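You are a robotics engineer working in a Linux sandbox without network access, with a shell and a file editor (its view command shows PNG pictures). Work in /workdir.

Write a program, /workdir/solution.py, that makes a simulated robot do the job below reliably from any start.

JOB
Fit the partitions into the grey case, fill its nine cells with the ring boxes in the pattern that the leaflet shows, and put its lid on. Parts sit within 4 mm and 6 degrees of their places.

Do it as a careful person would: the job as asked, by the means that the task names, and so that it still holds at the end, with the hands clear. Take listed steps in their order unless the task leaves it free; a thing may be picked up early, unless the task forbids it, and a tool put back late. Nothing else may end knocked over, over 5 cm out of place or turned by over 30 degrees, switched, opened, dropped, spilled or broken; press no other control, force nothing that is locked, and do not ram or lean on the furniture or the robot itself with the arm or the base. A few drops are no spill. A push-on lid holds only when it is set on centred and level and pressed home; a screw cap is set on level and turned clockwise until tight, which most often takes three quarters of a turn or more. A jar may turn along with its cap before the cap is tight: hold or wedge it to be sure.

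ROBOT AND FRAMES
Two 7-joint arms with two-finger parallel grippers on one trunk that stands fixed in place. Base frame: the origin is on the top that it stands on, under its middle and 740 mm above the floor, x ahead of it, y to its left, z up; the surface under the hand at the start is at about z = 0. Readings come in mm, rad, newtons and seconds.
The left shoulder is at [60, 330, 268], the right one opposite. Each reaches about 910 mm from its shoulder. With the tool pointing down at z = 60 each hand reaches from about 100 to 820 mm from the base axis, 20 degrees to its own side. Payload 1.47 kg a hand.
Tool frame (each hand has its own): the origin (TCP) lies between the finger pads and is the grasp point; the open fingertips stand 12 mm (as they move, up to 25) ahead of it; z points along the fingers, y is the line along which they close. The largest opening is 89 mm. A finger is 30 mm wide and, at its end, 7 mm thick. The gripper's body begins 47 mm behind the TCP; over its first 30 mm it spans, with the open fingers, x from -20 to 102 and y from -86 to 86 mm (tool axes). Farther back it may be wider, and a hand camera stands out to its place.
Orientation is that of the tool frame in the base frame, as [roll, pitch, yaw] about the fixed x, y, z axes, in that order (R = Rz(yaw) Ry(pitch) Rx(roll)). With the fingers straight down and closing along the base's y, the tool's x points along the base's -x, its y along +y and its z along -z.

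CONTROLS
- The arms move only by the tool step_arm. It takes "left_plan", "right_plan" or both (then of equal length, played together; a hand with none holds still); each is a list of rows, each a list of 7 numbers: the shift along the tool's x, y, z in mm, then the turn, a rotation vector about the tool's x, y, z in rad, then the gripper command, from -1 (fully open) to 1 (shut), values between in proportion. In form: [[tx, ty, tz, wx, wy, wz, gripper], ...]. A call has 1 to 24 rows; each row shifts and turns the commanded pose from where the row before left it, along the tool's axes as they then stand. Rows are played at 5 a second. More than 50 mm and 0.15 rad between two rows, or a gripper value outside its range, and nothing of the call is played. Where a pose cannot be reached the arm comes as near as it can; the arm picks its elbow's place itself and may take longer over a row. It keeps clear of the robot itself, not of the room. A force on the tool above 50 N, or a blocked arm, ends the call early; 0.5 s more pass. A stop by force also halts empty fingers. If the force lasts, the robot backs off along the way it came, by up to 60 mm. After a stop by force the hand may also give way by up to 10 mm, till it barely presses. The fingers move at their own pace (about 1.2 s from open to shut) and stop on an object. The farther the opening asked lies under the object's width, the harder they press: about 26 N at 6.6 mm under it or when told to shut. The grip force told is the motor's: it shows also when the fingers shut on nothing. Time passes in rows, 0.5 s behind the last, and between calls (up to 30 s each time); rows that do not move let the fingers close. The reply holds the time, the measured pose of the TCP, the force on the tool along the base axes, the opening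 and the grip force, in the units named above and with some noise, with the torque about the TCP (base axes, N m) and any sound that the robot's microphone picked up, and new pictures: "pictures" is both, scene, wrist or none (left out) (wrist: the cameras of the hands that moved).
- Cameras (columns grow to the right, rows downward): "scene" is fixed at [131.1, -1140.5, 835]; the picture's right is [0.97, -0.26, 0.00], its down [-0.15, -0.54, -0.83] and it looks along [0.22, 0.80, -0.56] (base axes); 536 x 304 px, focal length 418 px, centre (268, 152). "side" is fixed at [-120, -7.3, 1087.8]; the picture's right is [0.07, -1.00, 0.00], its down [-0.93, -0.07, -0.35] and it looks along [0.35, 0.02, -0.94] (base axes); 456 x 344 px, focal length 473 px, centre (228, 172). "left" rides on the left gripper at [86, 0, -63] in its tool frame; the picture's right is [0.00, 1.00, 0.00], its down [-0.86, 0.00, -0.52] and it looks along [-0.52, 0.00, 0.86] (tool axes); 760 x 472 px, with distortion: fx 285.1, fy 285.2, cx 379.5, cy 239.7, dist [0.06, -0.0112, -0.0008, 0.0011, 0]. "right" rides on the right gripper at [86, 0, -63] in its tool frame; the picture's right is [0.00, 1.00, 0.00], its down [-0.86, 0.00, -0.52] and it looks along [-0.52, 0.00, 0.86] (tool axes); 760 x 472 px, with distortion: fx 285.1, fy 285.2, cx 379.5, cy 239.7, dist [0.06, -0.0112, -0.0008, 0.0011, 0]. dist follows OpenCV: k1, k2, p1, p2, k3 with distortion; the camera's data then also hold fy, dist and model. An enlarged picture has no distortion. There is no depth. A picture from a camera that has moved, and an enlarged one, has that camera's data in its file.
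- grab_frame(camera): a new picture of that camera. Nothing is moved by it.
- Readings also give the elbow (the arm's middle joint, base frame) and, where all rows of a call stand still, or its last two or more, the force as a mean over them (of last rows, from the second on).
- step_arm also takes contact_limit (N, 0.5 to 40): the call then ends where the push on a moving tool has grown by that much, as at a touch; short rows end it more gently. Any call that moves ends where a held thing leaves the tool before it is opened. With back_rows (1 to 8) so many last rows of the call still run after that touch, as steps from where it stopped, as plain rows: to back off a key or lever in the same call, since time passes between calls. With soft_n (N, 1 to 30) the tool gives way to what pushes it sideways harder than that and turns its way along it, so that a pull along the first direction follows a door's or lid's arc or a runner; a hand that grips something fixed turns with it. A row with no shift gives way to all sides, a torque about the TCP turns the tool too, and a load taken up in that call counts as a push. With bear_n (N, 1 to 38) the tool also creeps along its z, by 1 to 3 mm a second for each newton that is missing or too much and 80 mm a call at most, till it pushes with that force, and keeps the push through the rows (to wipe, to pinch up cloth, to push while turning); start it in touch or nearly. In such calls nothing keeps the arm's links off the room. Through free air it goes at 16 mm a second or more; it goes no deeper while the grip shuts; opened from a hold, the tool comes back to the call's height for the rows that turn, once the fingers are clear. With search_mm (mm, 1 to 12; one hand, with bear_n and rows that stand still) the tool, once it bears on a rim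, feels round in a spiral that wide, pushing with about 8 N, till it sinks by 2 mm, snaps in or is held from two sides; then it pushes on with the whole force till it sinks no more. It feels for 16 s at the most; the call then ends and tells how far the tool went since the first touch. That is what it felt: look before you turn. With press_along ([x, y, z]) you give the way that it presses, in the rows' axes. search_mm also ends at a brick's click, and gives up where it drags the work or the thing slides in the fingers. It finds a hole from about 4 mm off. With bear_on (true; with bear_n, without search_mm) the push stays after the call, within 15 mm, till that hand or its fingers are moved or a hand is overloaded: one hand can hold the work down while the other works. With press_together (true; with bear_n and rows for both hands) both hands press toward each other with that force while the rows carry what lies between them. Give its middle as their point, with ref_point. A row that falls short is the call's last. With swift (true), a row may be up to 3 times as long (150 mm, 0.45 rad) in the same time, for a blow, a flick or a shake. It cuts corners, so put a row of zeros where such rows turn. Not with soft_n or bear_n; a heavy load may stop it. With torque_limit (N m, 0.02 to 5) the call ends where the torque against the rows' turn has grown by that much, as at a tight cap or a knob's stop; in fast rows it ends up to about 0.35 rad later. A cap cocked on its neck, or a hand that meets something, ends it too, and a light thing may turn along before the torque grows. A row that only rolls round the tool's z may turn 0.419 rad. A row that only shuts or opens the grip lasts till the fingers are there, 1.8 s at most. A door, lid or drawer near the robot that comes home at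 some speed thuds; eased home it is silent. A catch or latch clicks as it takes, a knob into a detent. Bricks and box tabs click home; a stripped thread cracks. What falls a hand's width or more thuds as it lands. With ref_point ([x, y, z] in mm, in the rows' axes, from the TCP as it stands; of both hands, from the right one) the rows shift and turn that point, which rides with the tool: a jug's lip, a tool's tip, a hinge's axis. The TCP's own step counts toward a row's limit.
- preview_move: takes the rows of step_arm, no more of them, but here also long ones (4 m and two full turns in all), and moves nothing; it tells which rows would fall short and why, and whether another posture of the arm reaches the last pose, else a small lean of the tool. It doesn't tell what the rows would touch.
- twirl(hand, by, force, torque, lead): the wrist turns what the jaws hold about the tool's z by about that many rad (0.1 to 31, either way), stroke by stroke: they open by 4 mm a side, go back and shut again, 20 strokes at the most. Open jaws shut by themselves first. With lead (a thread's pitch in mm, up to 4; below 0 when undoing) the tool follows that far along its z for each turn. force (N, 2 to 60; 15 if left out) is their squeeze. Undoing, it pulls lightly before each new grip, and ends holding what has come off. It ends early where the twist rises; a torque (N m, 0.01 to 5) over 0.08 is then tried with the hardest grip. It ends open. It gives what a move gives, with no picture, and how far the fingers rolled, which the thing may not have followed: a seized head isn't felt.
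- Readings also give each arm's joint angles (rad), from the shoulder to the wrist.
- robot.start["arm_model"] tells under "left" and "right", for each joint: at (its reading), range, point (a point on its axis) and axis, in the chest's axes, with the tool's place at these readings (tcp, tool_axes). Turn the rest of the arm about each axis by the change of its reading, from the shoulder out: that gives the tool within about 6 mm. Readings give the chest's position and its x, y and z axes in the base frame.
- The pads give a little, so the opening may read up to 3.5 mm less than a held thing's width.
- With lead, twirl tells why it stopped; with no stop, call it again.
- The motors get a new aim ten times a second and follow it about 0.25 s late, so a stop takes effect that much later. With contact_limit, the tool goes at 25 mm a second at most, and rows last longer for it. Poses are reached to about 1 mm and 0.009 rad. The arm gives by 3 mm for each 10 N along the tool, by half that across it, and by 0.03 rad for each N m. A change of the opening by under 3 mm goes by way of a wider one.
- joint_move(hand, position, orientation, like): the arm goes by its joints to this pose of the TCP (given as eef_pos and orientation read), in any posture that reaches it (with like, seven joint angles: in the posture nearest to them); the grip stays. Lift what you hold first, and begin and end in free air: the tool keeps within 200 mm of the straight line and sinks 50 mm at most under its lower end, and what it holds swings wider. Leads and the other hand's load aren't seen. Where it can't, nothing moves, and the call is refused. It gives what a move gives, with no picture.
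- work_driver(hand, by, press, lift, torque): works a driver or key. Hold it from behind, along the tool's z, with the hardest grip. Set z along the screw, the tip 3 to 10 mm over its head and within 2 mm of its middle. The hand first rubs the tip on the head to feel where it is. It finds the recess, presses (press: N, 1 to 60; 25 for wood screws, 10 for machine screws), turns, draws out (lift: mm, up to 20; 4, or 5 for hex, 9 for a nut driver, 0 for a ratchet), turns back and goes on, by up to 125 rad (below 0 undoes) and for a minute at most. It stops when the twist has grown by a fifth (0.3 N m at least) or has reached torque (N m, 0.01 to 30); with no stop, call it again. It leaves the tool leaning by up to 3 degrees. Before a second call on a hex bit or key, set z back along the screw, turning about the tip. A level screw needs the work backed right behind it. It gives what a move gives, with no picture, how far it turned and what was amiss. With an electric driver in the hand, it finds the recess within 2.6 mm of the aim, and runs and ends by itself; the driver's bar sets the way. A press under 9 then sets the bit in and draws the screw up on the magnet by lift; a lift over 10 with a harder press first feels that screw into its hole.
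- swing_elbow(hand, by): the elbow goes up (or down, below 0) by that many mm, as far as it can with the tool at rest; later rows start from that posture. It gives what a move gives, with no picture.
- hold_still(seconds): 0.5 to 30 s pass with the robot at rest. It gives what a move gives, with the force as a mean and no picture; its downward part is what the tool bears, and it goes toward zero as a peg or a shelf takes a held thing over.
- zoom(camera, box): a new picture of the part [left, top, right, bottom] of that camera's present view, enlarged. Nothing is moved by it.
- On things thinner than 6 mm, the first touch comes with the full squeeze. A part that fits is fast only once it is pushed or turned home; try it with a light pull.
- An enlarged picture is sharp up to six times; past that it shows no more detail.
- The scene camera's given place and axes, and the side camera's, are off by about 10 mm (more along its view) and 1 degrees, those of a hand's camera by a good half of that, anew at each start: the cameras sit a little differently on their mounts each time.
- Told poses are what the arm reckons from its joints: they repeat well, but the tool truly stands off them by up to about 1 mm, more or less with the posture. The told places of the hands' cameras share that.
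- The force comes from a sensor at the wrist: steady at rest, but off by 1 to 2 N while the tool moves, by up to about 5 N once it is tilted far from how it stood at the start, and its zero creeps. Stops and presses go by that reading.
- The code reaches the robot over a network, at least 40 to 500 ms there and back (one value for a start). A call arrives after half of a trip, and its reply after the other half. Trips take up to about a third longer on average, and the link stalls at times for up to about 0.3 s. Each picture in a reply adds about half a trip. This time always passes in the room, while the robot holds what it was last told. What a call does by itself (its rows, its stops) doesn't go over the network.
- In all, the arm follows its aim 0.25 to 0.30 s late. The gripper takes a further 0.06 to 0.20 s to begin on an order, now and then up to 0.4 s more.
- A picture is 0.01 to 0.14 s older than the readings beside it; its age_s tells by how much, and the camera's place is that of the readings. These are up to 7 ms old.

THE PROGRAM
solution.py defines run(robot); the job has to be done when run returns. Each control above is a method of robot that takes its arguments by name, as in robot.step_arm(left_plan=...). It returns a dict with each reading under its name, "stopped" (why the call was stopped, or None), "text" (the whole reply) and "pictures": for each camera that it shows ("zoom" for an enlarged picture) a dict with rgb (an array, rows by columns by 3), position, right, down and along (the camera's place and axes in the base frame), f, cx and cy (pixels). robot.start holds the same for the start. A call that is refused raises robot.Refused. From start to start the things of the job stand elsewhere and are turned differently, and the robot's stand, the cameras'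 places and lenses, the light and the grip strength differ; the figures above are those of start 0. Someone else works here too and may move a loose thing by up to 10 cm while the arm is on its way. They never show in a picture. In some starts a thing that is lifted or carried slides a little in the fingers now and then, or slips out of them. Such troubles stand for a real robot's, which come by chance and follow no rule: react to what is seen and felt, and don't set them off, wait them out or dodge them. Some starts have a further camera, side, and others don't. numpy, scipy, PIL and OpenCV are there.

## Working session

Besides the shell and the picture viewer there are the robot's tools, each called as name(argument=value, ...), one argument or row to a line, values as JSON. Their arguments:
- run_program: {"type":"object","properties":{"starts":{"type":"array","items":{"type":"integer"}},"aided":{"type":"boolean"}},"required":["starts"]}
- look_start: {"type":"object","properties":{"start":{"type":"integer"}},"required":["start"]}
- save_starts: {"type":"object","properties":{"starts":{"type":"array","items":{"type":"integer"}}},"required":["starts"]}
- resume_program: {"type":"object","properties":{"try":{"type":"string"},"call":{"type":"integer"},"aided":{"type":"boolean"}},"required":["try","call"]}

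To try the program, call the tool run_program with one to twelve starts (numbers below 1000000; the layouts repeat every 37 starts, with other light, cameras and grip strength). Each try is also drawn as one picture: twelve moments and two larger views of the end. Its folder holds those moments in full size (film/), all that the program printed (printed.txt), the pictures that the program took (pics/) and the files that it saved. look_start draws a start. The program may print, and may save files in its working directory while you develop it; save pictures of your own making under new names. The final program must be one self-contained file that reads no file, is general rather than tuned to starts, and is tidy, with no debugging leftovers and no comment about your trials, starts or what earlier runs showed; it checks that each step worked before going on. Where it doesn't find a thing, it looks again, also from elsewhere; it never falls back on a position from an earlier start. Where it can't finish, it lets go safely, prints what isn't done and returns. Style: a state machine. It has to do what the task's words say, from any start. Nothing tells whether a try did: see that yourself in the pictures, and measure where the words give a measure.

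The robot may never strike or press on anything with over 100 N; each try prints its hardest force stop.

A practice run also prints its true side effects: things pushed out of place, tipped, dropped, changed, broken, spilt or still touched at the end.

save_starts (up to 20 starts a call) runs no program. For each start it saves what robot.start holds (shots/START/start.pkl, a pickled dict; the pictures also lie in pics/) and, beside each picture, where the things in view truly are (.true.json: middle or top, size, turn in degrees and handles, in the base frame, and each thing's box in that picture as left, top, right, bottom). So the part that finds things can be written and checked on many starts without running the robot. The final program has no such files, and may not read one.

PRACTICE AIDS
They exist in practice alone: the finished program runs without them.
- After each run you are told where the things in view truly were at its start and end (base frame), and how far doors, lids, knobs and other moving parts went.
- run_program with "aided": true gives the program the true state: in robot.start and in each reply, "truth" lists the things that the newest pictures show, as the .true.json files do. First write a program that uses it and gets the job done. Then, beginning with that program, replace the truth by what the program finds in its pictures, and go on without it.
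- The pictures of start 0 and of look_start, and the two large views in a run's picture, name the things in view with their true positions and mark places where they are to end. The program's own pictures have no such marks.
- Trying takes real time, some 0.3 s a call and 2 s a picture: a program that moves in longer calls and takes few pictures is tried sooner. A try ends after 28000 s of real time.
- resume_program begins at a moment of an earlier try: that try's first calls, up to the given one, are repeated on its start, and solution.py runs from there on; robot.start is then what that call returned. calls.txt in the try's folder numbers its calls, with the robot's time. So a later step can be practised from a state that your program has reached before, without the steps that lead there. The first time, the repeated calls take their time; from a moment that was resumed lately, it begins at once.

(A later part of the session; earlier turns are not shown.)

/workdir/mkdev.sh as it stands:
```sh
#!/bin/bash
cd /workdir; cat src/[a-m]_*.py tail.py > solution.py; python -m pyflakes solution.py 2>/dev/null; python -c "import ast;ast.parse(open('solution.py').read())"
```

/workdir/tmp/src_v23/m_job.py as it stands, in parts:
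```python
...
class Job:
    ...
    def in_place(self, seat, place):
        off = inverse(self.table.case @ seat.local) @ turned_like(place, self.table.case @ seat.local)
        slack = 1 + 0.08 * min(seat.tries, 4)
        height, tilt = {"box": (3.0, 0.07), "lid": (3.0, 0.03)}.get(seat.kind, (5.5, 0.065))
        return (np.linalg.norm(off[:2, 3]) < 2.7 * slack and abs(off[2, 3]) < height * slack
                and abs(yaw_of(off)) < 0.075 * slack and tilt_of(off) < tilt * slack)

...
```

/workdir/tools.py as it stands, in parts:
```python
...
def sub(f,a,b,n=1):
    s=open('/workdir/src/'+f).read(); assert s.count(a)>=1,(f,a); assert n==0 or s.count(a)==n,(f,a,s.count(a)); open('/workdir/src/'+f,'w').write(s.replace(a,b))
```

```bash
cd /workdir && cat mkstage2.sh stage2.py rep.sh lg.sh; python - <<'E'
from tools import *
sub('m_job.py','np.linalg.norm(off[:2, 3]) < 2.7 * slack','np.linalg.norm(off[:2, 3]) < aside * slack')
sub('m_job.py','''height, tilt = {"box": (3.0, 0.07), "lid": (3.0, 0.03)}.get(seat.kind, (5.5, 0.065))''','''aside, height, tilt = {"box": (2.4, 3.0, 0.07), "lid": (2.7, 3.0, 0.03)}.get(seat.kind, (2.7, 5.5, 0.065))''')
E
```

```text
#!/bin/bash
# mkstage2.sh KINDS STOP CHANCE REPEAT SEED
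cd /workdir; ./mkdev.sh; cat stage2.py >> solution.py; echo "STAGE_KINDS, STOP_AFTER, CHANCE, REPEAT, SEED = $1, $2, $3, $4, $5" >> solution.py


# ---- practice scenes: let parts fall straight out of the fingers, after the lift or on the way
def staged_carry(self, plain=DevJob.carry):
    arm, part = self.arm, self.transfer.part
    if not hasattr(self, "dice"):
        self.dice, self.staged = np.random.default_rng(int(self.robot.start["pictures"]["left"]["rgb"].sum()) + SEED), []
    d = self.dice
    if part.kind not in STAGE_KINDS or self.staged.count(self.seat) >= REPEAT or self.transfer.onward or self.transfer.aside or d.random() > CHANCE:
        return plain(self)
    self.staged.append(self.seat)
    fraction = 0 if d.random() < 0.35 else d.uniform(0.05, 1)
    if fraction:
        space = space_for(arm, self.arms[1], self.table, without=part)
        way = [arm.joints] + (space.route(arm.joints, self.transfer.over_goal, 0) or [])
        at = fraction * (len(way) - 1)
        if len(way) > 1:
            i = min(int(at), len(way) - 2)
            self.travel(arm, way[i] + (at - i) * (way[i + 1] - way[i]))
    else:
        arm.glide(shifted(arm.aim, d.normal(0, 1.5, 3)), step=10)
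    arm.grip(self.transfer.grasp.width + 8)
    self.robot.hold_still(seconds=1.0)
    arm.glide(raised(arm.aim, 10))
    arm.grip(0)
    print("    STAGED fall of", part, fraction, arm.pose[:3, 3])
    raise Trouble("staged")


DevJob.carry = staged_carry
#!/bin/bash
# summary of runs
for d in "$@"; do echo "== $d"; f=$d/log.txt; [ -f $f ] || f=$d/printed.txt; grep -nE "^[a-zA-Z_]|REFUSED|CLOSE|NOTE|left the tool|NONE|blocked|in_place False|try_again" $f | cut -c1-200; done
#!/bin/bash
# lg.sh RUN FROM TO
sed -n "$2,$3p" runs/$1/log.txt | sed 's/stopped in row \([0-9]*\).*tool got/row \1/' | cut -c1-${4:-190}
```

```bash
cd /workdir && ./mkstage2.sh '("long","short")' 5 0.6 1 11
```

```text
(no output)
```

run_program(
  starts=[3700,3701,3716,3717,3724,3726,3730,3733],
  aided=true,
)

```text
start 3700: the program ran to its end; ended at 361 s after 159 calls; force stops 0; side effects: none; picture: runs/056_start3700/film.png
truly, at the start (base frame, mm): long partition middle [229.0, -265.0, 17.0], turned -90.0 degrees; short partition middle [297.0, -265.0, 17.0], turned -90.0 degrees; long partition middle [263.0, -265.0, 17.0], turned -90.0 degrees; short partition middle [331.0, -265.0, 17.0], turned -90.0 degrees; red ring box middle [192.0, 100.0, 20.0], turned 158.0 degrees; green ring box middle [206.0, 307.0, 20.0], turned 88.0 degrees; blue ring box middle [192.0, 10.0, 20.0], turned 109.0 degrees; cream ring box middle [381.0, 315.0, 20.0], turned -24.0 degrees; yellow ring box middle [405.0, 183.0, 20.0], turned -91.0 degrees; cream ring box middle [503.0, 338.0, 20.0], turned -121.0 degrees; blue ring box middle [161.0, 209.0, 20.0], turned -24.0 degrees; green ring box middle [187.0, -70.0, 20.0], turned -120.0 degrees; red ring box middle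 [335.0, 399.0, 20.0], turned -38.0 degrees; window lid middle [498.0, -299.0, 24.0], turned 5.0 degrees; trade case middle [365.0, -10.0, 13.0], turned -90.0 degrees; case leaflet middle [578.0, 47.0, 133.0], turned -89.0 degrees
truly, at the end (base frame, mm): long partition middle [338.0, -10.0, 14.0], turned -90.0 degrees; short partition middle [366.0, 25.0, 14.0], turned 0.0 degrees; long partition middle [394.0, -10.0, 14.0], turned -90.0 degrees; short partition middle [366.0, -44.0, 14.0], turned 0.0 degrees; red ring box middle [192.0, 100.0, 20.0], turned 158.0 degrees; green ring box middle [206.0, 307.0, 20.0], turned 88.0 degrees; blue ring box middle [423.0, 57.0, 23.0], turned 90.0 degrees; cream ring box middle [381.0, 315.0, 20.0], turned -24.0 degrees; yellow ring box middle [405.0, 183.0, 20.0], turned -91.0 degrees; cream ring box middle [503.0, 338.0, 20.0], turned -121.0 degrees; blue ring box middle [161.0, 209.0, 20.0], turned -24.0 degrees; red ring box middle [335.0, 399.0, 20.0], turned -38.0 degrees; window lid middle [498.0, -299.0, 24.0], turned 5.0 degrees; trade case middle [366.0, -10.0, 13.0], turned -90.0 degrees; case leaflet middle [578.0, 47.0, 133.0], turned -89.0 degrees
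staged_carry: staged
staged_carry: staged
staged_carry: staged
staged_carry: staged
Not done: green ring box at (56, 0) in the case; red ring box at (56, -68) in the case; cream ring box at (0, 68) in the case; yellow ring box at (0, 
END t 360 calls 159 pics 40 cpu 56

start 3701: the program ran to its end; ended at 319 s after 160 calls; force stops 0; side effects: none; picture: runs/056_start3701/film.png
truly, at the start (base frame, mm): long partition middle [229.0, -315.0, 17.0], turned -90.0 degrees; short partition middle [297.0, -304.0, 17.0], turned -90.0 degrees; long partition middle [263.0, -315.0, 17.0], turned -90.0 degrees; short partition middle [331.0, -315.0, 17.0], turned -90.0 degrees; red ring box middle [251.0, 162.0, 20.0], turned -152.0 degrees; green ring box middle [289.0, 252.0, 20.0], turned -148.0 degrees; blue ring box middle [217.0, -137.0, 20.0], turned -74.0 degrees; cream ring box middle [381.0, 139.0, 20.0], turned 34.0 degrees; yellow ring box middle [158.0, -51.0, 20.0], turned -95.0 degrees; cream ring box middle [162.0, 155.0, 20.0], turned -167.0 degrees; blue ring box middle [461.0, 344.0, 20.0], turned 26.0 degrees; green ring box middle [122.0, 223.0, 20.0], turned 165.0 degrees; red ring box middle [426.0, 264.0, 20.0], turned -80.0 degrees; window lid middle [513.0, -370.0, 24.0], turned 81.0 degrees; trade case middle [365.0, -60.0, 13.0], turned -90.0 degrees; case leaflet middle [611.0, 17.0, 133.0], turned -92.0 degrees
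truly, at the end (base frame, mm): long partition middle [337.0, -60.0, 14.0], turned -90.0 degrees; short partition middle [365.0, -26.0, 14.0], turned 0.0 degrees; long partition middle [393.0, -60.0, 14.0], turned -90.0 degrees; short partition middle [364.0, -94.0, 14.0], turned 0.0 degrees; red ring box middle [251.0, 162.0, 20.0], turned -152.0 degrees; green ring box middle [289.0, 252.0, 20.0], turned -148.0 degrees; blue ring box middle [217.0, -137.0, 20.0], turned -74.0 degrees; cream ring box middle [381.0, 139.0, 20.0], turned 34.0 degrees; yellow ring box middle [158.0, -51.0, 20.0], turned -95.0 degrees; cream ring box middle [162.0, 155.0, 20.0], turned -167.0 degrees; blue ring box middle [420.0, 8.0, 23.0], turned -90.0 degrees; green ring box middle [122.0, 223.0, 20.0], turned 165.0 degrees; red ring box middle [426.0, 264.0, 20.0], turned -80.0 degrees; window lid middle [513.0, -370.0, 24.0], turned 81.0 degrees; trade case middle [365.0, -60.0, 13.0], turned -90.0 degrees; case leaflet middle [611.0, 17.0, 133.0], turned -92.0 degrees
staged_carry: staged
staged_carry: staged
staged_carry: staged
Not done: green ring box at (56, 0) in the case; red ring box at (56, -68) in the case; cream ring box at (0, 68) in the case; yellow ring box at (0, 
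END t 318 calls 160 pics 43 cpu 54

start 3716: the program ran to its end; ended at 827 s after 368 calls; force stops 0; side effects: none; picture: runs/056_start3716/film.png
truly, at the start (base frame, mm): long partition middle [179.0, -365.0, 17.0], turned -90.0 degrees; short partition middle [247.0, -365.0, 17.0], turned -90.0 degrees; long partition middle [213.0, -365.0, 17.0], turned -90.0 degrees; short partition middle [281.0, -365.0, 17.0], turned -90.0 degrees; red ring box middle [118.0, 99.0, 20.0], turned -8.0 degrees; green ring box middle [437.0, 303.0, 20.0], turned 65.0 degrees; blue ring box middle [238.0, 343.0, 20.0], turned -35.0 degrees; cream ring box middle [212.0, 47.0, 20.0], turned 4.0 degrees; yellow ring box middle [39.0, 195.0, 20.0], turned 1.0 degrees; cream ring box middle [406.0, 207.0, 20.0], turned 15.0 degrees; blue ring box middle [142.0, -84.0, 20.0], turned 87.0 degrees; green ring box middle [345.0, 80.0, 20.0], turned -13.0 degrees; red ring box middle [425.0, 64.0, 20.0], turned 14.0 degrees; window lid middle [496.0, -436.0, 24.0], turned 173.0 degrees; case leaflet middle [580.0, -26.0, 133.0], turned -90.0 degrees; trade case middle [315.0, -110.0, 13.0], turned -90.0 degrees
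truly, at the end (base frame, mm): long partition middle [288.0, -109.0, 14.0], turned 90.0 degrees; short partition middle [316.0, -143.0, 14.0], turned -180.0 degrees; long partition middle [344.0, -109.0, 14.0], turned 90.0 degrees; short partition middle [316.0, -75.0, 14.0], turned 0.0 degrees; red ring box middle [118.0, 99.0, 20.0], turned -8.0 degrees; green ring box middle [437.0, 303.0, 20.0], turned 65.0 degrees; blue ring box middle [371.0, -41.0, 23.0], turned -90.0 degrees; cream ring box middle [212.0, 47.0, 20.0], turned 4.0 degrees; yellow ring box middle [39.0, 195.0, 20.0], turned 1.0 degrees; cream ring box middle [406.0, 207.0, 20.0], turned 15.0 degrees; blue ring box middle [101.0, 5.0, 20.0], turned 75.0 degrees; green ring box middle [345.0, 80.0, 20.0], turned -13.0 degrees; red ring box middle [425.0, 64.0, 20.0], turned 14.0 degrees; window lid middle [496.0, -436.0, 24.0], turned 173.0 degrees; trade case middle [316.0, -109.0, 13.0], turned -90.0 degrees; case leaflet middle [580.0, -26.0, 133.0], turned -90.0 degrees
our stands otherwise than was thought
approach: the long partition or its neighbour stands otherwise than was thought
approach: the long partition is not where it was
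staged_carry: staged
staged_carry: no way was found for the right arm
staged_carry: no way was found for the right arm
recover: the long partition is not between the fingers
verify: the long partition does not sit right
staged_carry: staged
reach: the blue ring box is no longer between the fingers
approach: the blue ring box is not where it was
Not done: green ring box at (56, 0) in the case; red ring box at (56, -68) in the case; cream ring box at (0, 68) in the case; yellow ring box at (0, 
END t 826 calls 368 pics 70 cpu 84

start 3717: the program ran to its end; ended at 429 s after 213 calls; force stops 0; side effects: none; picture: runs/056_start3717/film.png
truly, at the start (base frame, mm): long partition middle [229.0, -215.0, 17.0], turned -90.0 degrees; short partition middle [297.0, -215.0, 17.0], turned -90.0 degrees; long partition middle [263.0, -215.0, 17.0], turned -90.0 degrees; short partition middle [331.0, -215.0, 17.0], turned -90.0 degrees; red ring box middle [127.0, 85.0, 20.0], turned -31.0 degrees; green ring box middle [451.0, 385.0, 20.0], turned -47.0 degrees; blue ring box middle [486.0, 91.0, 20.0], turned 94.0 degrees; cream ring box middle [273.0, 268.0, 20.0], turned -149.0 degrees; yellow ring box middle [488.0, 510.0, 20.0], turned -33.0 degrees; cream ring box middle [358.0, 310.0, 20.0], turned -56.0 degrees; blue ring box middle [290.0, 404.0, 20.0], turned -74.0 degrees; green ring box middle [462.0, 221.0, 20.0], turned -161.0 degrees; red ring box middle [152.0, 227.0, 20.0], turned 84.0 degrees; window lid middle [515.0, -254.0, 24.0], turned 74.0 degrees; trade case middle [365.0, 40.0, 13.0], turned -90.0 degrees; case leaflet middle [626.0, 152.0, 133.0], turned -92.0 degrees
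truly, at the end (base frame, mm): long partition middle [394.0, 41.0, 14.0], turned -90.0 degrees; short partition middle [365.0, 75.0, 14.0], turned 0.0 degrees; long partition middle [338.0, 41.0, 14.0], turned -90.0 degrees; short partition middle [366.0, 7.0, 14.0], turned 0.0 degrees; red ring box middle [127.0, 85.0, 20.0], turned -31.0 degrees; green ring box middle [451.0, 385.0, 20.0], turned -47.0 degrees; blue ring box middle [422.0, 108.0, 23.0], turned 90.0 degrees; cream ring box middle [273.0, 268.0, 20.0], turned -149.0 degrees; yellow ring box middle [488.0, 510.0, 20.0], turned -33.0 degrees; cream ring box middle [358.0, 310.0, 20.0], turned -56.0 degrees; blue ring box middle [290.0, 404.0, 20.0], turned -74.0 degrees; green ring box middle [462.0, 221.0, 20.0], turned -161.0 degrees; red ring box middle [152.0, 227.0, 20.0], turned 84.0 degrees; window lid middle [515.0, -254.0, 24.0], turned 74.0 degrees; trade case middle [366.0, 41.0, 13.0], turned -90.0 degrees; case leaflet middle [626.0, 152.0, 133.0], turned -92.0 degrees
staged_carry: staged
staged_carry: staged
Not done: green ring box at (56, 0) in the case; red ring box at (56, -68) in the case; cream ring box at (0, 68) in the case; yellow ring box at (0, 
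END t 429 calls 213 pics 56 cpu 72

start 3724: the program ran to its end; ended at 314 s after 160 calls; force stops 0; side effects: none; picture: runs/056_start3724/film.png
truly, at the start (base frame, mm): long partition middle [179.0, -315.0, 17.0], turned -90.0 degrees; short partition middle [247.0, -315.0, 17.0], turned -90.0 degrees; long partition middle [213.0, -315.0, 17.0], turned -90.0 degrees; short partition middle [281.0, -315.0, 17.0], turned -90.0 degrees; red ring box middle [353.0, 174.0, 20.0], turned 170.0 degrees; green ring box middle [110.0, 228.0, 20.0], turned -145.0 degrees; blue ring box middle [132.0, -151.0, 20.0], turned -170.0 degrees; cream ring box middle [402.0, 356.0, 20.0], turned 130.0 degrees; yellow ring box middle [394.0, 104.0, 20.0], turned 28.0 degrees; cream ring box middle [262.0, 284.0, 20.0], turned -2.0 degrees; blue ring box middle [267.0, 383.0, 20.0], turned -21.0 degrees; green ring box middle [143.0, -58.0, 20.0], turned 39.0 degrees; red ring box middle [229.0, 130.0, 20.0], turned 125.0 degrees; window lid middle [454.0, -333.0, 24.0], turned -162.0 degrees; thumb nut middle [192.0, -720.0, 8.0], turned 90.0 degrees; case leaflet middle [565.0, 78.0, 133.0], turned -89.0 degrees
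truly, at the end (base frame, mm): long partition middle [286.0, -61.0, 14.0], turned 90.0 degrees; short partition middle [314.0, -95.0, 14.0], turned 0.0 degrees; long partition middle [343.0, -61.0, 14.0], turned -90.0 degrees; short partition middle [315.0, -27.0, 14.0], turned 0.0 degrees; red ring box middle [353.0, 174.0, 20.0], turned 170.0 degrees; green ring box middle [110.0, 228.0, 20.0], turned -145.0 degrees; blue ring box middle [370.0, 8.0, 23.0], turned -90.0 degrees; cream ring box middle [402.0, 356.0, 20.0], turned 130.0 degrees; yellow ring box middle [394.0, 104.0, 20.0], turned 28.0 degrees; cream ring box middle [262.0, 284.0, 20.0], turned -2.0 degrees; blue ring box middle [267.0, 383.0, 20.0], turned -21.0 degrees; green ring box middle [143.0, -58.0, 20.0], turned 39.0 degrees; red ring box middle [229.0, 130.0, 20.0], turned 125.0 degrees; window lid middle [454.0, -333.0, 24.0], turned -162.0 degrees; trade case middle [314.0, -61.0, 13.0], turned -90.0 degrees; case leaflet middle [565.0, 78.0, 133.0], turned -89.0 degrees
staged_carry: staged
staged_carry: staged
staged_carry: staged
Not done: green ring box at (56, 0) in the case; red ring box at (56, -68) in the case; cream ring box at (0, 68) in the case; yellow ring box at (0, 
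END t 314 calls 160 pics 38 cpu 51

start 3726: the program ran to its end; ended at 368 s after 160 calls; force stops 0; side effects: none; picture: runs/056_start3726/film.png
truly, at the start (base frame, mm): long partition middle [229.0, -315.0, 17.0], turned -90.0 degrees; short partition middle [297.0, -315.0, 17.0], turned -90.0 degrees; long partition middle [263.0, -315.0, 17.0], turned -90.0 degrees; short partition middle [331.0, -315.0, 17.0], turned -90.0 degrees; red ring box middle [470.0, 104.0, 20.0], turned -97.0 degrees; green ring box middle [310.0, 130.0, 20.0], turned 98.0 degrees; blue ring box middle [170.0, -146.0, 20.0], turned -48.0 degrees; cream ring box middle [213.0, 305.0, 20.0], turned -173.0 degrees; yellow ring box middle [109.0, 132.0, 20.0], turned -73.0 degrees; cream ring box middle [516.0, 328.0, 20.0], turned 58.0 degrees; blue ring box middle [388.0, 250.0, 20.0], turned 3.0 degrees; green ring box middle [248.0, 202.0, 20.0], turned 174.0 degrees; red ring box middle [191.0, 67.0, 20.0], turned 122.0 degrees; window lid middle [525.0, -377.0, 24.0], turned -170.0 degrees; trade case middle [365.0, -60.0, 13.0], turned -90.0 degrees; case leaflet middle [627.0, 22.0, 133.0], turned -89.0 degrees
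truly, at the end (base frame, mm): long partition middle [338.0, -59.0, 14.0], turned -90.0 degrees; short partition middle [366.0, -25.0, 14.0], turned 0.0 degrees; long partition middle [394.0, -58.0, 14.0], turned -90.0 degrees; short partition middle [366.0, -93.0, 14.0], turned 0.0 degrees; red ring box middle [470.0, 104.0, 20.0], turned -97.0 degrees; green ring box middle [310.0, 130.0, 20.0], turned 98.0 degrees; blue ring box middle [170.0, -146.0, 20.0], turned -48.0 degrees; cream ring box middle [213.0, 305.0, 20.0], turned -173.0 degrees; yellow ring box middle [109.0, 132.0, 20.0], turned -73.0 degrees; cream ring box middle [516.0, 328.0, 20.0], turned 58.0 degrees; blue ring box middle [420.0, 9.0, 23.0], turned -90.0 degrees; green ring box middle [248.0, 202.0, 20.0], turned 174.0 degrees; red ring box middle [191.0, 67.0, 20.0], turned 122.0 degrees; window lid middle [525.0, -377.0, 24.0], turned -170.0 degrees; trade case middle [366.0, -59.0, 13.0], turned -90.0 degrees; case leaflet middle [627.0, 22.0, 133.0], turned -89.0 degrees
staged_carry: staged
staged_carry: staged
staged_carry: staged
Not done: green ring box at (56, 0) in the case; red ring box at (56, -68) in the case; cream ring box at (0, 68) in the case; yellow ring box at (0, 
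END t 367 calls 160 pics 37 cpu 47

start 3730: the program ran to its end; ended at 529 s after 222 calls; force stops 0; side effects: none; picture: runs/056_start3730/film.png
truly, at the start (base frame, mm): long partition middle [179.0, -315.0, 17.0], turned -90.0 degrees; short partition middle [247.0, -315.0, 17.0], turned -90.0 degrees; long partition middle [213.0, -315.0, 17.0], turned -90.0 degrees; short partition middle [281.0, -315.0, 17.0], turned -90.0 degrees; red ring box middle [273.0, 293.0, 20.0], turned 25.0 degrees; green ring box middle [386.0, 422.0, 20.0], turned -28.0 degrees; blue ring box middle [312.0, 189.0, 20.0], turned -108.0 degrees; cream ring box middle [231.0, 126.0, 20.0], turned -169.0 degrees; yellow ring box middle [127.0, 190.0, 20.0], turned 126.0 degrees; cream ring box middle [412.0, 152.0, 20.0], turned 161.0 degrees; blue ring box middle [133.0, -3.0, 20.0], turned -66.0 degrees; green ring box middle [78.0, -169.0, 20.0], turned -177.0 degrees; red ring box middle [174.0, 305.0, 20.0], turned -161.0 degrees; window lid middle [463.0, -345.0, 24.0], turned -149.0 degrees; case leaflet middle [571.0, 52.0, 133.0], turned -93.0 degrees; trade case middle [315.0, -60.0, 13.0], turned -90.0 degrees
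truly, at the end (base frame, mm): long partition middle [288.0, -61.0, 14.0], turned 90.0 degrees; short partition middle [316.0, -26.0, 14.0], turned 0.0 degrees; long partition middle [343.0, -60.0, 14.0], turned -90.0 degrees; short partition middle [316.0, -95.0, 14.0], turned 180.0 degrees; red ring box middle [273.0, 293.0, 20.0], turned 25.0 degrees; green ring box middle [386.0, 422.0, 20.0], turned -28.0 degrees; blue ring box middle [372.0, 7.0, 23.0], turned -90.0 degrees; cream ring box middle [231.0, 126.0, 20.0], turned -169.0 degrees; yellow ring box middle [127.0, 190.0, 20.0], turned 126.0 degrees; cream ring box middle [412.0, 152.0, 20.0], turned 161.0 degrees; blue ring box middle [133.0, -3.0, 20.0], turned -66.0 degrees; green ring box middle [78.0, -169.0, 20.0], turned -177.0 degrees; red ring box middle [174.0, 305.0, 20.0], turned -161.0 degrees; window lid middle [463.0, -345.0, 24.0], turned -149.0 degrees; trade case middle [316.0, -60.0, 13.0], turned -90.0 degrees; case leaflet middle [571.0, 52.0, 133.0], turned -93.0 degrees
staged_carry: staged
staged_carry: staged
staged_carry: staged
Not done: green ring box at (56, 0) in the case; red ring box at (56, -68) in the case; cream ring box at (0, 68) in the case; yellow ring box at (0, 
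END t 528 calls 222 pics 52 cpu 68

start 3733: the program ran to its end; ended at 285 s after 125 calls; force stops 0; side effects: none; picture: runs/056_start3733/film.png
truly, at the start (base frame, mm): long partition middle [229.0, -315.0, 17.0], turned -90.0 degrees; short partition middle [297.0, -315.0, 17.0], turned -90.0 degrees; long partition middle [263.0, -315.0, 17.0], turned -90.0 degrees; short partition middle [331.0, -315.0, 17.0], turned -90.0 degrees; red ring box middle [430.0, 331.0, 20.0], turned 54.0 degrees; green ring box middle [260.0, 271.0, 20.0], turned 156.0 degrees; blue ring box middle [331.0, 193.0, 20.0], turned -167.0 degrees; cream ring box middle [128.0, 195.0, 20.0], turned 99.0 degrees; yellow ring box middle [420.0, 129.0, 20.0], turned -47.0 degrees; cream ring box middle [154.0, 30.0, 20.0], turned -22.0 degrees; blue ring box middle [347.0, 392.0, 20.0], turned 48.0 degrees; green ring box middle [174.0, -108.0, 20.0], turned -4.0 degrees; red ring box middle [205.0, 183.0, 20.0], turned -117.0 degrees; window lid middle [543.0, -376.0, 24.0], turned -112.0 degrees; case leaflet middle [599.0, 3.0, 133.0], turned -92.0 degrees; trade case middle [365.0, -60.0, 13.0], turned -90.0 degrees
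truly, at the end (base frame, mm): long partition middle [297.0, -235.0, 39.0], turned -90.0 degrees; short partition middle [297.0, -315.0, 17.0], turned -90.0 degrees; long partition middle [393.0, -60.0, 14.0], turned -90.0 degrees; short partition middle [331.0, -315.0, 17.0], turned -90.0 degrees; red ring box middle [430.0, 331.0, 20.0], turned 54.0 degrees; green ring box middle [260.0, 271.0, 20.0], turned 156.0 degrees; blue ring box middle [331.0, 193.0, 20.0], turned -167.0 degrees; cream ring box middle [128.0, 195.0, 20.0], turned 99.0 degrees; yellow ring box middle [420.0, 129.0, 20.0], turned -47.0 degrees; cream ring box middle [154.0, 30.0, 20.0], turned -22.0 degrees; blue ring box middle [347.0, 392.0, 20.0], turned 48.0 degrees; green ring box middle [174.0, -108.0, 20.0], turned -4.0 degrees; red ring box middle [205.0, 183.0, 20.0], turned -117.0 degrees; window lid middle [543.0, -376.0, 24.0], turned -112.0 degrees
staged_carry: staged
staged_carry: staged
approach: the long partition is not where it was
Not done: long partition at (-28, 0) in the case; short partition at (0, 34) in the case; short partition at (0, -34) in the case; blue ring box at (5
END t 285 calls 125 pics 43 cpu 79
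```

```bash
cd /workdir && grep -v "ring box\|saw " runs/056_start3733/log.txt | sed 's/stopped in row \([0-9]*\).*tool got/row \1/' | cut -c1-200 | sed -n '42,150p'
```

```text
[73s #32] recover
[76s #34] choose
[76s #34] search
    pic 10 call 36 tool [ 268.  -304.8  240. ]
[80s #36] choose
[80s #36] search
    pic 11 call 38 tool [389.9 -94.2 240.3]
[86s #38] examine
    pic 12 call 40 tool [ 386.5 -122.4  205.2]
    pic 13 call 42 tool [387.   48.6 204.6]
    pic 14 call 44 tool [392.9 -33.6 179.9]
    pic 15 call 46 tool [393.3 -39.4 179.9]
    sighting [393.2 -36.9   0. ] yaw 90.0 tilt 0.0
    last part long partition [392.7 -59.3  15.3] yaw 90.1 tilt 0.2 err [-0.3  0.7  1.3] yaw 0.1 [([229.0, -315.0, 17.0], 0), ([393.0, -60.0, 14.0], 0)]
    cpu 5.5
[101s #46] choose
    in_place True: [ 0.2 -0.1  1.3] yaw 0.1 tilt 0.2
[101s #46] choose
    -> long partition at (-28, 0) in the case: left cost 2.6 from [ 229.2 -314.2   17. ] yaw -90.0 tilt 0.0 grasp [-20.    0.   21.7] w 3 open 14.0 tilt 0
[101s #46] approach
    pic 16 call 49 tool [ 228.1 -295.1  112.8]
    measure long partition: [ 229.3 -314.1   17. ] yaw -90.1 tilt 0.0 err [0.3 0.9 0. ] yaw -0.1
[109s #49] reach
[113s #50] grasp
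    STAGED fall of long partition 0.4495990525884781 [ 295.8 -214.8  117.7]
staged_carry: staged
[123s #57] recover
[123s #57] choose
[123s #57] search
    pic 17 call 59 tool [ 237.8 -304.   240.2]
[125s #59] choose
[125s #59] search
    pic 18 call 61 tool [ 329.4 -193.2  240.4]
[131s #61] examine
    pic 19 call 63 tool [ 255.7 -279.4  205. ]
    pic 20 call 65 tool [ 285.2 -117.   205. ]
    pic 21 call 67 tool [ 291.1 -199.4  179.7]
    pic 22 call 69 tool [ 290.1 -205.   180.2]
    sighting [ 291.4 -201.8    0. ] yaw 90.0 tilt 0.0
    last part long partition [ 296.9 -234.8   40.5] yaw 90.3 tilt 0.6 err [-0.1  0.2  1.5] yaw 0.3 [([297.0, -235.0, 39.0], 0), ([393.0, -60.0, 14.0], 0)]
    cpu 4.2
[146s #69] choose
    -> long partition at (-28, 0) in the case: left cost 1.3 from [ 296.9 -234.8   40.5] yaw 90.3 tilt 0.6 grasp [-20.    0.   21.7] w 3 open 14.0 tilt 0
[146s #69] approach
    pic 23 call 73 tool [ 296.9 -254.8  137.6]
    measure long partition: None NONE
approach: the long partition is not where it was
[155s #73] recover
[155s #73] choose
[155s #73] search
    pic 24 call 75 tool [ 260.5 -302.8  240.4]
[159s #75] examine
    pic 25 call 77 tool [ 310.6 -212.2  205.5]
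    pic 26 call 79 tool [280.7 -44.8 205.8]
    pic 27 call 81 tool [ 286.4 -127.6  179.8]
    pic 28 call 83 tool [ 287.1 -132.8  180.1]
    sighting [ 287.2 -129.4    0. ] yaw 93.0 tilt 0.0
    last part long partition [392.7 -59.3  15.3] yaw 90.1 tilt 0.2 err [-0.3  0.7  1.3] yaw 0.1 [([297.0, -235.0, 39.0], 0), ([393.0, -60.0, 14.0], 0)]
    cpu 5.0
[174s #83] choose
[174s #83] search
    pic 29 call 85 tool [359.4 415.9 240.1]
[186s #85] choose
[186s #85] search
    pic 30 call 91 tool [ 626.9 -411.9  240.7]
      lid [ 542.5 -375.7   14. ] err [-0.5  0.3  0. ] yaw 0.1
[202s #91] choose
[202s #91] reconsider
[202s #91] search
    pic 31 call 96 tool [157.8 157.8 241.3]
[211s #96] choose
[211s #96] reconsider
[211s #96] search
    pic 32 call 99 tool [ 136.7 -541.3  241. ]
      lid [ 547.6 -375.6   14. ] err [4.6 0.4 0. ] yaw 0.2
[218s #99] choose
[218s #99] reconsider
[218s #99] search
    pic 33 call 102 tool [627.6 309.9 219.7]
[228s #102] choose
[228s #102] reconsider
[228s #102] search
    pic 34 call 104 tool [224.8 412.3 268.7]
[233s #104] choose
[233s #104] reconsider
[233s #104] search
    pic 35 call 110 tool [ 369.3 -535.   240.8]
[245s #110] choose
[245s #110] reconsider
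[245s #110] search
    pic 36 call 112 tool [ 259.5 -284.   241. ]
[249s #112] choose
[249s #112] reconsider
[249s #112] search
[249s #112] choose
[249s #112] reconsider
[249s #112] search
[249s #112] choose
[249s #112] reconsider
[249s #112] search
    pic 37 call 114 tool [ 148.5 -555.5  241.5]
      lid [ 547.3 -375.    14. ] err [4.3 1.  0. ] yaw -0.0
[254s #114] choose
[254s #114] reconsider
[254s #114] search
[254s #114] choose
[254s #114] reconsider
[254s #114] search
    pic 38 call 116 tool [ 262.3 -293.3  240.9]
```

```bash
cd /workdir && ./rep.sh runs/056_start3716 | head -50
```

```text
== runs/056_start3716
75:staged_carry: staged
104:    #53 REFUSED joint_move right [ 506.2 -250.8  227.5] it found no way there; nothing moved
105:    #55 REFUSED joint_move right [ 533.2 -208.5  425.8] it found no way there; nothing moved
106:    #56 REFUSED joint_move right [ 533.1 -252.8  335.8] it found no way there; nothing moved
107:    #57 REFUSED joint_move right [ 533.1 -252.8  335.8] it found no way there; nothing moved
108:staged_carry: no way was found for the right arm
121:    #69 REFUSED joint_move right [ 507.4 -250.6  234.9] it found no way there; nothing moved
122:    #71 REFUSED joint_move right [ 533.2 -207.9  432.8] it found no way there; nothing moved
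123:    #72 REFUSED joint_move right [ 533.7 -252.3  342.7] it found no way there; nothing moved
124:    #73 REFUSED joint_move right [ 533.7 -252.3  342.7] it found no way there; nothing moved
125:staged_carry: no way was found for the right arm
138:    #86 REFUSED joint_move right [ 484.  -237.3  244.9] it found no way there; nothing moved
139:    #88 REFUSED joint_move right [ 501.4 -197.   445.1] it found no way there; nothing moved
140:    #89 REFUSED joint_move right [ 506.5 -238.3  353.7] it found no way there; nothing moved
141:    #90 REFUSED joint_move right [ 506.5 -238.3  353.7] it found no way there; nothing moved
142:staged_carry: no way was found for the right arm
152:approach: the long partition or its neighbour stands otherwise than was thought
160:approach: the long partition or its neighbour stands otherwise than was thought
168:approach: the long partition or its neighbour stands otherwise than was thought
176:approach: the long partition or its neighbour stands otherwise than was thought
182:    measure long partition: None NONE
184:approach: the long partition is not where it was
213:staged_carry: staged
241:    #158 REFUSED joint_move right [ 480.3 -190.7  198.3] it found no way there; nothing moved
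242:    #161 REFUSED joint_move right [ 512.8 -145.6  416.3] it found no way there; nothing moved
243:    #162 REFUSED joint_move right [483.1 -77.6 304.3] it found no way there; nothing moved
244:    #163 REFUSED joint_move right [483.1 -77.6 304.3] it found no way there; nothing moved
245:staged_carry: no way was found for the right arm
258:    #177 REFUSED joint_move right [ 515.  -211.8  268.2] it found no way there; nothing moved
259:    #179 REFUSED joint_move right [488.4 -59.1 488.2] it found no way there; nothing moved
260:    #180 REFUSED joint_move right [518.1 -82.5 401.7] it found no way there; nothing moved
261:    #181 REFUSED joint_move right [518.1 -82.5 401.7] it found no way there; nothing moved
262:staged_carry: no way was found for the right arm
264:    #184 stopped step_arm: stopped in row 16 (right hand): the held thing left the tool; the commanded pose is now the measured one pos [ 212.5 -388.8   69.6] F [ 0.8 -0.3 -0.3] w 0.0
265:recover: the long partition is not between the fingers
291:    #210 REFUSED joint_move right [ 510.3 -322.9  222.9] it found no way there; nothing moved
329:    in_place False: [-0.5 -0.  12.6] yaw 0.1 tilt 6.5
330:verify: the long partition does not sit right
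333:    in_place False: [-0.5 -0.  12.6] yaw 0.1 tilt 6.5
364:staged_carry: staged
445:reach: the blue ring box is no longer between the fingers
451:    measure blue ring box: None NONE
453:approach: the blue ring box is not where it was
488:Not done: green ring box at (56, 0) in the case; red ring box at (56, -68) in the case; cream ring box at (0, 68) in the case; yellow ring box at (0, 0) in the case; cream ring box at (0, -68) in 
489:END t 826 calls 368 pics 70 cpu 84 
```

```bash
cd /workdir && ./lg.sh 056_start3716 60 215 170 | grep -v "ring box\|saw "
```

```text
      lid [ 496.3 -440.    14. ] err [ 0.3 -4.   0. ] yaw -0.2
    case [ 314.1 -109.4    0. ] yaw -0.1 tilt 0.0 leaflet [483.6 -27.    0. ] yaw 0.0 tilt 0.0 reach [689.9 482.9] [('left', True, array([ 2.3, -1.6,  4.8,  0.1, -0.1, -0
    cpu 18.3
[48s #18] read_leaflet
[48s #18] choose
    -> long partition at (28, 0) in the case: right cost 6.0 from [ 211.7 -363.9   17. ] yaw -90.1 tilt 0.0 grasp [20.  -0.  21.7] w 3 open 14.0 tilt 0
[48s #18] approach
    pic 8 call 25 tool [ 211.  -382.6  113.5]
    measure long partition: [ 212.7 -365.    17. ] yaw -89.7 tilt 0.0 err [-0.3 -0.   0. ] yaw 0.3
[76s #25] reach
[81s #26] grasp
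    STAGED fall of long partition 0.19058944849071868 [ 212.5 -385.   111.2]
staged_carry: staged
[92s #32] recover
[92s #32] choose
[92s #32] search
    pic 9 call 35 tool [ 229.7 -361.7  241. ]
[97s #35] examine
    pic 10 call 37 tool [ 230.9 -445.4  206.2]
    pic 11 call 39 tool [ 230.  -281.9  206.3]
    pic 12 call 41 tool [ 233.5 -435.1  209.5]
    pic 13 call 43 tool [ 232.3 -289.7  209.9]
    sighting [ 207.3 -363.1    0. ] yaw 87.0 tilt 0.0
    last part long partition [ 215.4 -366.6   22.7] yaw 86.4 tilt 4.6 err [-0.6 -0.6  0.7] yaw 0.4 [([179.0, -365.0, 17.0], 0), ([216.0, -366.0, 22.0], 5)]
    cpu 4.7
[120s #43] choose
    -> long partition at (28, 0) in the case: right cost 4.8 from [ 215.4 -366.6   22.7] yaw 86.4 tilt 4.6 grasp [-20.    0.   21.7] w 3 open 14.0 tilt 0
[120s #43] approach
    pic 14 call 49 tool [ 213.8 -386.7  117.6]
    measure long partition: [ 216.  -367.1   22.7] yaw 86.5 tilt 4.6 err [ 0.  -1.1  0.7] yaw 0.5
[135s #49] reach
[140s #50] grasp
[145s #52] carry
    #53 REFUSED joint_move right [ 506.2 -250.8  227.5] it found no way there; nothing moved
    #55 REFUSED joint_move right [ 533.2 -208.5  425.8] it found no way there; nothing moved
    #56 REFUSED joint_move right [ 533.1 -252.8  335.8] it found no way there; nothing moved
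    #57 REFUSED joint_move right [ 533.1 -252.8  335.8] it found no way there; nothing moved
staged_carry: no way was found for the right arm
[147s #57] recover
    #59 stopped step_arm: row 24 pos [ 214.7 -387.1   51. ] F [ 0.2  0.2 -0.6] w 2.9
    lowered: gap 8.2 F [ 0.2  0.2 -0.6] T [-4.  0.  1.]
[164s #61] choose
    -> long partition at (28, 0) in the case: right cost 4.8 from [ 216.  -365.5   30.9] yaw 86.8 tilt 4.6 grasp [-20.    0.   21.7] w 3 open 14.0 tilt 0
[164s #61] approach
    pic 15 call 65 tool [ 214.3 -386.3  126. ]
    measure long partition: [ 215.4 -366.6   30.8] yaw 87.3 tilt 4.6 err [-0.6 -1.6  8.8] yaw 0.3
[168s #65] reach
[173s #66] grasp
[179s #68] carry
    #69 REFUSED joint_move right [ 507.4 -250.6  234.9] it found no way there; nothing moved
    #71 REFUSED joint_move right [ 533.2 -207.9  432.8] it found no way there; nothing moved
    #72 REFUSED joint_move right [ 533.7 -252.3  342.7] it found no way there; nothing moved
    #73 REFUSED joint_move right [ 533.7 -252.3  342.7] it found no way there; nothing moved
staged_carry: no way was found for the right arm
[181s #73] recover
    #76 stopped step_arm: row 3 pos [ 215.  -387.7   50.6] F [0.1 0.2 0.6] w 2.9
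    lowered: gap -0.4 F [0.1 0.2 0.6] T [-3. -2. -2.]
[198s #78] choose
    -> long partition at (-28, 0) in the case: right cost 4.9 from [ 216.2 -366.3   30.4] yaw 87.0 tilt 4.5 grasp [-20.    0.   21.7] w 3 open 14.0 tilt 0
[198s #78] approach
    pic 16 call 82 tool [ 214.5 -386.4  125.1]
    measure long partition: [ 215.5 -366.6   30.3] yaw 87.1 tilt 4.5 err [-0.5 -1.6  8.3] yaw 0.1
[202s #82] reach
[208s #83] grasp
[213s #85] carry
    #86 REFUSED joint_move right [ 484.  -237.3  244.9] it found no way there; nothing moved
    #88 REFUSED joint_move right [ 501.4 -197.   445.1] it found no way there; nothing moved
    #89 REFUSED joint_move right [ 506.5 -238.3  353.7] it found no way there; nothing moved
    #90 REFUSED joint_move right [ 506.5 -238.3  353.7] it found no way there; nothing moved
staged_carry: no way was found for the right arm
[215s #90] recover
    #93 stopped step_arm: row 2 pos [ 214.8 -387.4   50.8] F [ 0.5 -0.1  0.6] w 2.9
    lowered: gap 0.0 F [ 0.5 -0.1  0.6] T [ 2. -3.  4.]
[233s #95] choose
    -> long partition at (-28, 0) in the case: right cost 5.0 from [ 216.1 -365.2   30.3] yaw 86.9 tilt 4.5 grasp [-26.2   0.   25.7] w 3 open 14.0 tilt 26
[233s #95] approach
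    pic 17 call 100 tool [ 213.9 -392.9  129.2]
    measure long partition: [ 214.3 -381.4   29. ] yaw 87.1 tilt 4.5 err [ -1.7 -17.4   7. ] yaw 0.1
approach: the long partition or its neighbour stands otherwise than was thought
[241s #100] recover
[241s #100] choose
    -> long partition at (-28, 0) in the case: right cost 4.5 from [ 214.3 -381.4   29. ] yaw 87.1 tilt 4.5 grasp [-20.    0.   21.7] w 3 open 14.0 tilt 0
[241s #100] approach
    pic 18 call 104 tool [ 212.6 -402.1  124.1]
    measure long partition: [ 215.2 -366.3   30.2] yaw 87.0 tilt 4.5 err [-0.8 -2.3  8.2] yaw 0.0
approach: the long partition or its neighbour stands otherwise than was thought
[248s #104] recover
[248s #104] choose
    -> long partition at (28, 0) in the case: right cost 5.0 from [ 215.2 -366.3   30.2] yaw 87.0 tilt 4.5 grasp [-26.2   0.   25.7] w 3 open 14.0 tilt 26
[248s #104] approach
    pic 19 call 108 tool [ 212.8 -394.   129. ]
    measure long partition: [ 214.2 -383.8   28.9] yaw 87.0 tilt 4.5 err [ -1.8 -19.8   6.9] yaw -0.0
approach: the long partition or its neighbour stands otherwise than was thought
[256s #108] recover
[256s #108] choose
    -> long partition at (28, 0) in the case: right cost 4.3 from [ 214.2 -383.8   28.9] yaw 87.0 tilt 4.5 grasp [-20.    0.   21.7] w 3 open 14.0 tilt 0
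[256s #108] approach
    pic 20 call 112 tool [ 212.4 -404.6  123.6]
    measure long partition: [ 215.1 -366.4   30.2] yaw 87.0 tilt 4.5 err [-0.9 -2.4  8.2] yaw 0.0
approach: the long partition or its neighbour stands otherwise than was thought
[264s #112] recover
[264s #112] choose
    -> long partition at (28, 0) in the case: right cost 5.7 from [ 215.1 -366.4   30.2] yaw 87.0 tilt 4.5 grasp [-27.1   0.   25.8] w 3 open 14.0 tilt 36
[264s #112] approach
    pic 21 call 118 tool [ 213.2 -394.8  128.9]
    measure long partition: None NONE
approach: the long partition is not where it was
[276s #118] recover
[276s #118] choose
[276s #118] search
    pic 22 call 120 tool [ 210.  -453.7  240.9]
      lid [ 494.9 -435.5   14. ] err [-1.1  0.5  0. ] yaw -0.2
[279s #120] examine
    pic 23 call 122 tool [ 237.2 -437.9  206.2]
    pic 24 call 124 tool [ 236.7 -274.2  206.2]
    pic 25 call 126 tool [ 241.1 -427.5  210. ]
    pic 26 call 128 tool [ 239.4 -282.2  210.1]
    sighting [ 214.3 -355.3    0. ] yaw 87.0 tilt 0.0
    last part long partition [ 215.1 -364.3   22.6] yaw 87.0 tilt 4.6 err [-0.9 -0.3  0.6] yaw 0.0 [([179.0, -365.0, 17.0], 0), ([216.0, -364.0, 22.0], 5)]
    cpu 4.9
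[300s #128] choose
    -> long partition at (-28, 0) in the case: right cost 5.0 from [ 215.1 -364.3   22.6] yaw 87.0 tilt 4.6 grasp [-26.2   0.   25.7] w 3 open 14.0 tilt 26
[300s #128] approach
    pic 27 call 131 tool [ 213.4 -391.6  121.1]
    measure long partition: [ 214.8 -365.4   22.5] yaw 87.0 tilt 4.6 err [-1.2 -1.4  0.5] yaw 0.0
[310s #131] reach
[315s #132] grasp
    STAGED fall of long partition 0.21244332308058617 [ 213.3 -393.5  118.3]
staged_carry: staged
[326s #138] recover
[326s #138] choose
```

```bash
cd /workdir && cat t_lean.py; cat t_route3.py | head -50; cat dev.py | head -60
```

```text
from dev import *
import re
def setup(run,idx,done):
    L=views2(run); r=L[idx]
    s=load(int(run.split('start')[1])%37)[0]
    class R: start=s
    arms=[Arm(R,n,dict(s)) for n in ('right','left')]
    t=Table(); t.seats=seats_in_order(PATTERN); t.case=r['case']; t.leaflet=r['leaflet']; t.fence=r['fence']
    line=[l for l in open(f'runs/{run}/log.txt') if 'leaflet' in l and 'reach' in l and 'case' in l][-1]
    t.reach=np.array([float(x) for x in re.findall(r'-?\d+\.?\d*',line.split('reach')[1].split(']')[0])])
    t.parts=[Part(k,p,c) for k,c,p in r['known']]
    for a in arms:
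        a.calibrated=True; a.choose_parking(t.walls()); a.readings[a.name+'_joint angles']=a.parking
    return L,arms,t
if __name__=='__main__':
  for run,idx,done in (('044_start20',23,1),('044_start12',29,3)):
    L,arms,t=setup(run,idx,done)
    print(run,'case',t.case[:3,3])
    for p in t.parts:
        if p.kind in NOTCH: print(p,p.pose[:3,3],math.degrees(yaw_of(p.pose)),math.degrees(tilt_of(p.pose)),p.pose[2,:3])
    p=[p for p in t.parts if p.kind in NOTCH and tilt_of(p.pose)>0.4][0]
    around=t.things(p)
    for g in edge_pinches(p):
        pick=p.pose@g.local
        gaps=[finger_gap(pick,(g.opening,g.width),[b]) for b in around]
        print(pick[:3,3],g.opening,'gap',round(min(gaps),1),'block',np.argmin(gaps),around[np.argmin(gaps)][0][:3,3],[round(shaft(space_for(a,o,t,g.opening,p,o.parking),pick,HOVER)[0],1) for a,o in (arms,arms[::-1])])
    print(handed_transfer(arms,t,p,t.case@t.seats[done].local,[]))
    ims=[L[i]['view']().rgb for i in range(idx-5,idx-1)]
    tile(ims,2,f'h{idx}.png',0.8)
from dev import *
import dev
def table_of(i):
    s,T=load(i); t=Table(); c=true_case(T)
    if c is None: return None,None
    t.set_case(c); t.seats=seats_in_order(PATTERN); t.reach=c[:2,3]+(372,590)
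    for x in T:
        if x['name']=='case leaflet': t.leaflet=flat_pose(*x['centre'][:2],0,math.radians(x['yaw']+90))@pose((-94,0,0))
    t.note([p for p in map(true_part,T) if p])
    class R: start=s
    rd=dict(s); arms=[Arm(R,n,rd) for n in ('right','left')]
    for a in arms: a.calibrated=True; a.choose_parking(t.walls())
    return t,arms
if __name__=='__main__':
    P=[]
    for i in range(int(sys.argv[1]),37,2):
        t,arms=table_of(i)
        if t is None: print(i,'no case'); continue
        used=[]
        plain=Space.wander
        def w(self,trees,floor,dice):
            used.append(1); return plain(self,trees,floor,dice)
        Space.wander=w
        def go(arm,q,part=None):
            other=arms[arms[0] is arm]; sp=space_for(arm,other,t,without=part); n=len(used)
            way=sp.route(arm.joints,q)
            if len(used)>n: P.append((i,sp,arm.joints,q,way))
            arm.readings[arm.name+'_joint angles']=q
        def use(arm):
            arms.sort(key=lambda a:a is not arm)
            if np.abs(arms[1].joints-arms[1].parking).max()>0.3: go(arms[1],arms[1].parking)
        for arm in list(arms):
            use(arm)
            for yaw, aside, higher in ((0, -85, 25), (0, 85, 25), (math.pi / 2, 0, 0), (-math.pi / 2, 0, 0)):
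                _,q=viewpoint(arm,arms[1],t,t.case[:3,3]+UP*26,235+higher,yaw+np.array([0,-.35,.35]),aside)
                if q is not None: go(arm,q)
        n=0
        for seat in t.seats:
            best=None
            for p in t.loose(seat): best=direct_transfer(arms,t,p,t.case@seat.local,[],best.cost if best else math.inf) or best
            if not best: continue
            use(best.arm); a=best.arm; a.readings[a.name+'_grip_width']=best.grasp.opening; go(a,best.over_part)
            a.load=moved_balls(inverse(best.grasp.local),block_balls(best.part.half)); go(a,best.over_goal,best.part); a.load=a.load[:0]
            best.part.pose=best.goal; seat.part=best.part; n+=1
        for a in arms: go(a,a.parking)
        Space.wander=plain
        print(i,n,'wander',len(used),flush=True)
    pickle.dump(P,open(f'tmp/wander{sys.argv[1]}.pkl','wb'))
import os; os.environ['OMP_NUM_THREADS']='1'; os.environ['OPENBLAS_NUM_THREADS']='1'
from tools import *
import time,sys
src('abcdefghijklmnop',g=globals())
np.set_printoptions(precision=2,suppress=True,linewidth=200)
RUNS=['009_start0','010_start2','010_start6','010_start7','010_start15','010_start16','010_start20']
_s=load(0)[0]
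MOUNT=inverse(pose(_s['left_eef_pos'],Rotation.from_euler('xyz',_s['left_orientation']).as_matrix()))@camera_pose(_s['pictures']['left'])
class FakeArm:
    def __init__(s,name): s.name=name; s.gains=None; s.mount_error=np.zeros(6); s.mount=MOUNT
def views(run,cal=True):
    arms={h:FakeArm(h) for h in ('left','right')}; L=runlog(run)
    if cal and os.path.exists(f'/workdir/runs/{run}/cal.pkl'):
        for h,m in pickle.load(open(f'/workdir/runs/{run}/cal.pkl','rb')).items(): arms[h].mount_error=m
    for r in L:
        a=arms[r['arm']]
        def mk(r=r,a=a):
            a.pose=r['tool']; a.width=r['width']; return View(dict(r['cam'],rgb=pic(r['file'])['rgb']),a)
        r['view']=mk
        if a.gains is None: mk()
    return L
def start_views(i):
    s,T=load(i); out=[]
    for h in ('left','right'):
        a=FakeArm(h); a.pose=pose(s[h+'_eef_pos'],Rotation.from_euler('xyz',s[h+'_orientation']).as_matrix()); a.width=88.8
        out.append(View(s['pictures'][h],a))
    return out,T
def true_part(x):
    n=x['name']; c=x['centre']; a=math.radians(x['yaw'])
    if 'partition' in n: return Part(n.split()[0],flat_pose(*c,a))
    if 'ring box' in n: return Part('box',flat_pose(*c,a),n.split()[0])
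    if 'window lid' in n: return Part('lid',flat_pose(c[0],c[1],c[2]-10,a))
def true_case(T):
    for x in T:
        if x['name']=='trade case': return flat_pose(*x['centre'][:2],0,math.radians(x['yaw']+90))
def u8(x): return np.clip(x,0,255).astype(np.uint8)
def tile(ims,cols,name,sc=1):
    ims=[cv2.resize(u8(i),None,fx=sc,fy=sc,interpolation=cv2.INTER_AREA if sc<1 else cv2.INTER_CUBIC) for i in ims]
    while len(ims)%cols: ims.append(ims[0]*0)
    save(name,np.vstack([np.hstack(ims[i:i+cols]) for i in range(0,len(ims),cols)]))
def draw(fit,view=None,sc=2):
    view=view or fit.views[0]
    im=cv2.resize(u8(view.rgb*1.2),None,fx=sc,fy=sc,interpolation=cv2.INTER_CUBIC)
    for v,e,pts,px,n in fit.found:
        if v is not view or not len(pts): continue
        m=view.pixels(apply(fit.pose,pts))
        for a,b in zip(m,px):
            P=lambda p:tuple(int(round(((x+.5)*sc-.5)*4)) for x in p)
            cv2.circle(im,P(a),5,(255,0,255),-1,cv2.LINE_AA,2)
            if np.isfinite(b[0]): cv2.circle(im,P(b),5,(0,255,255),-1,cv2.LINE_AA,2)
    return im

def views2(run):
    d='/workdir/runs/'+run
    L=pickle.load(open(d+'/log2.pkl','rb'))
    F=[f[:-5] for f in sorted(glob.glob(d+'/pics/*.json'),key=lambda f:int(os.path.basename(f).split('_')[0])) if 'true' not in f and not os.path.basename(f).startswith('000')]
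    F=F[len(F)-len(L):]
    last={r['arm']:r['mount_error'] for r in L if r}
    for r,f in zip(L,F):
        if r is None: continue
```

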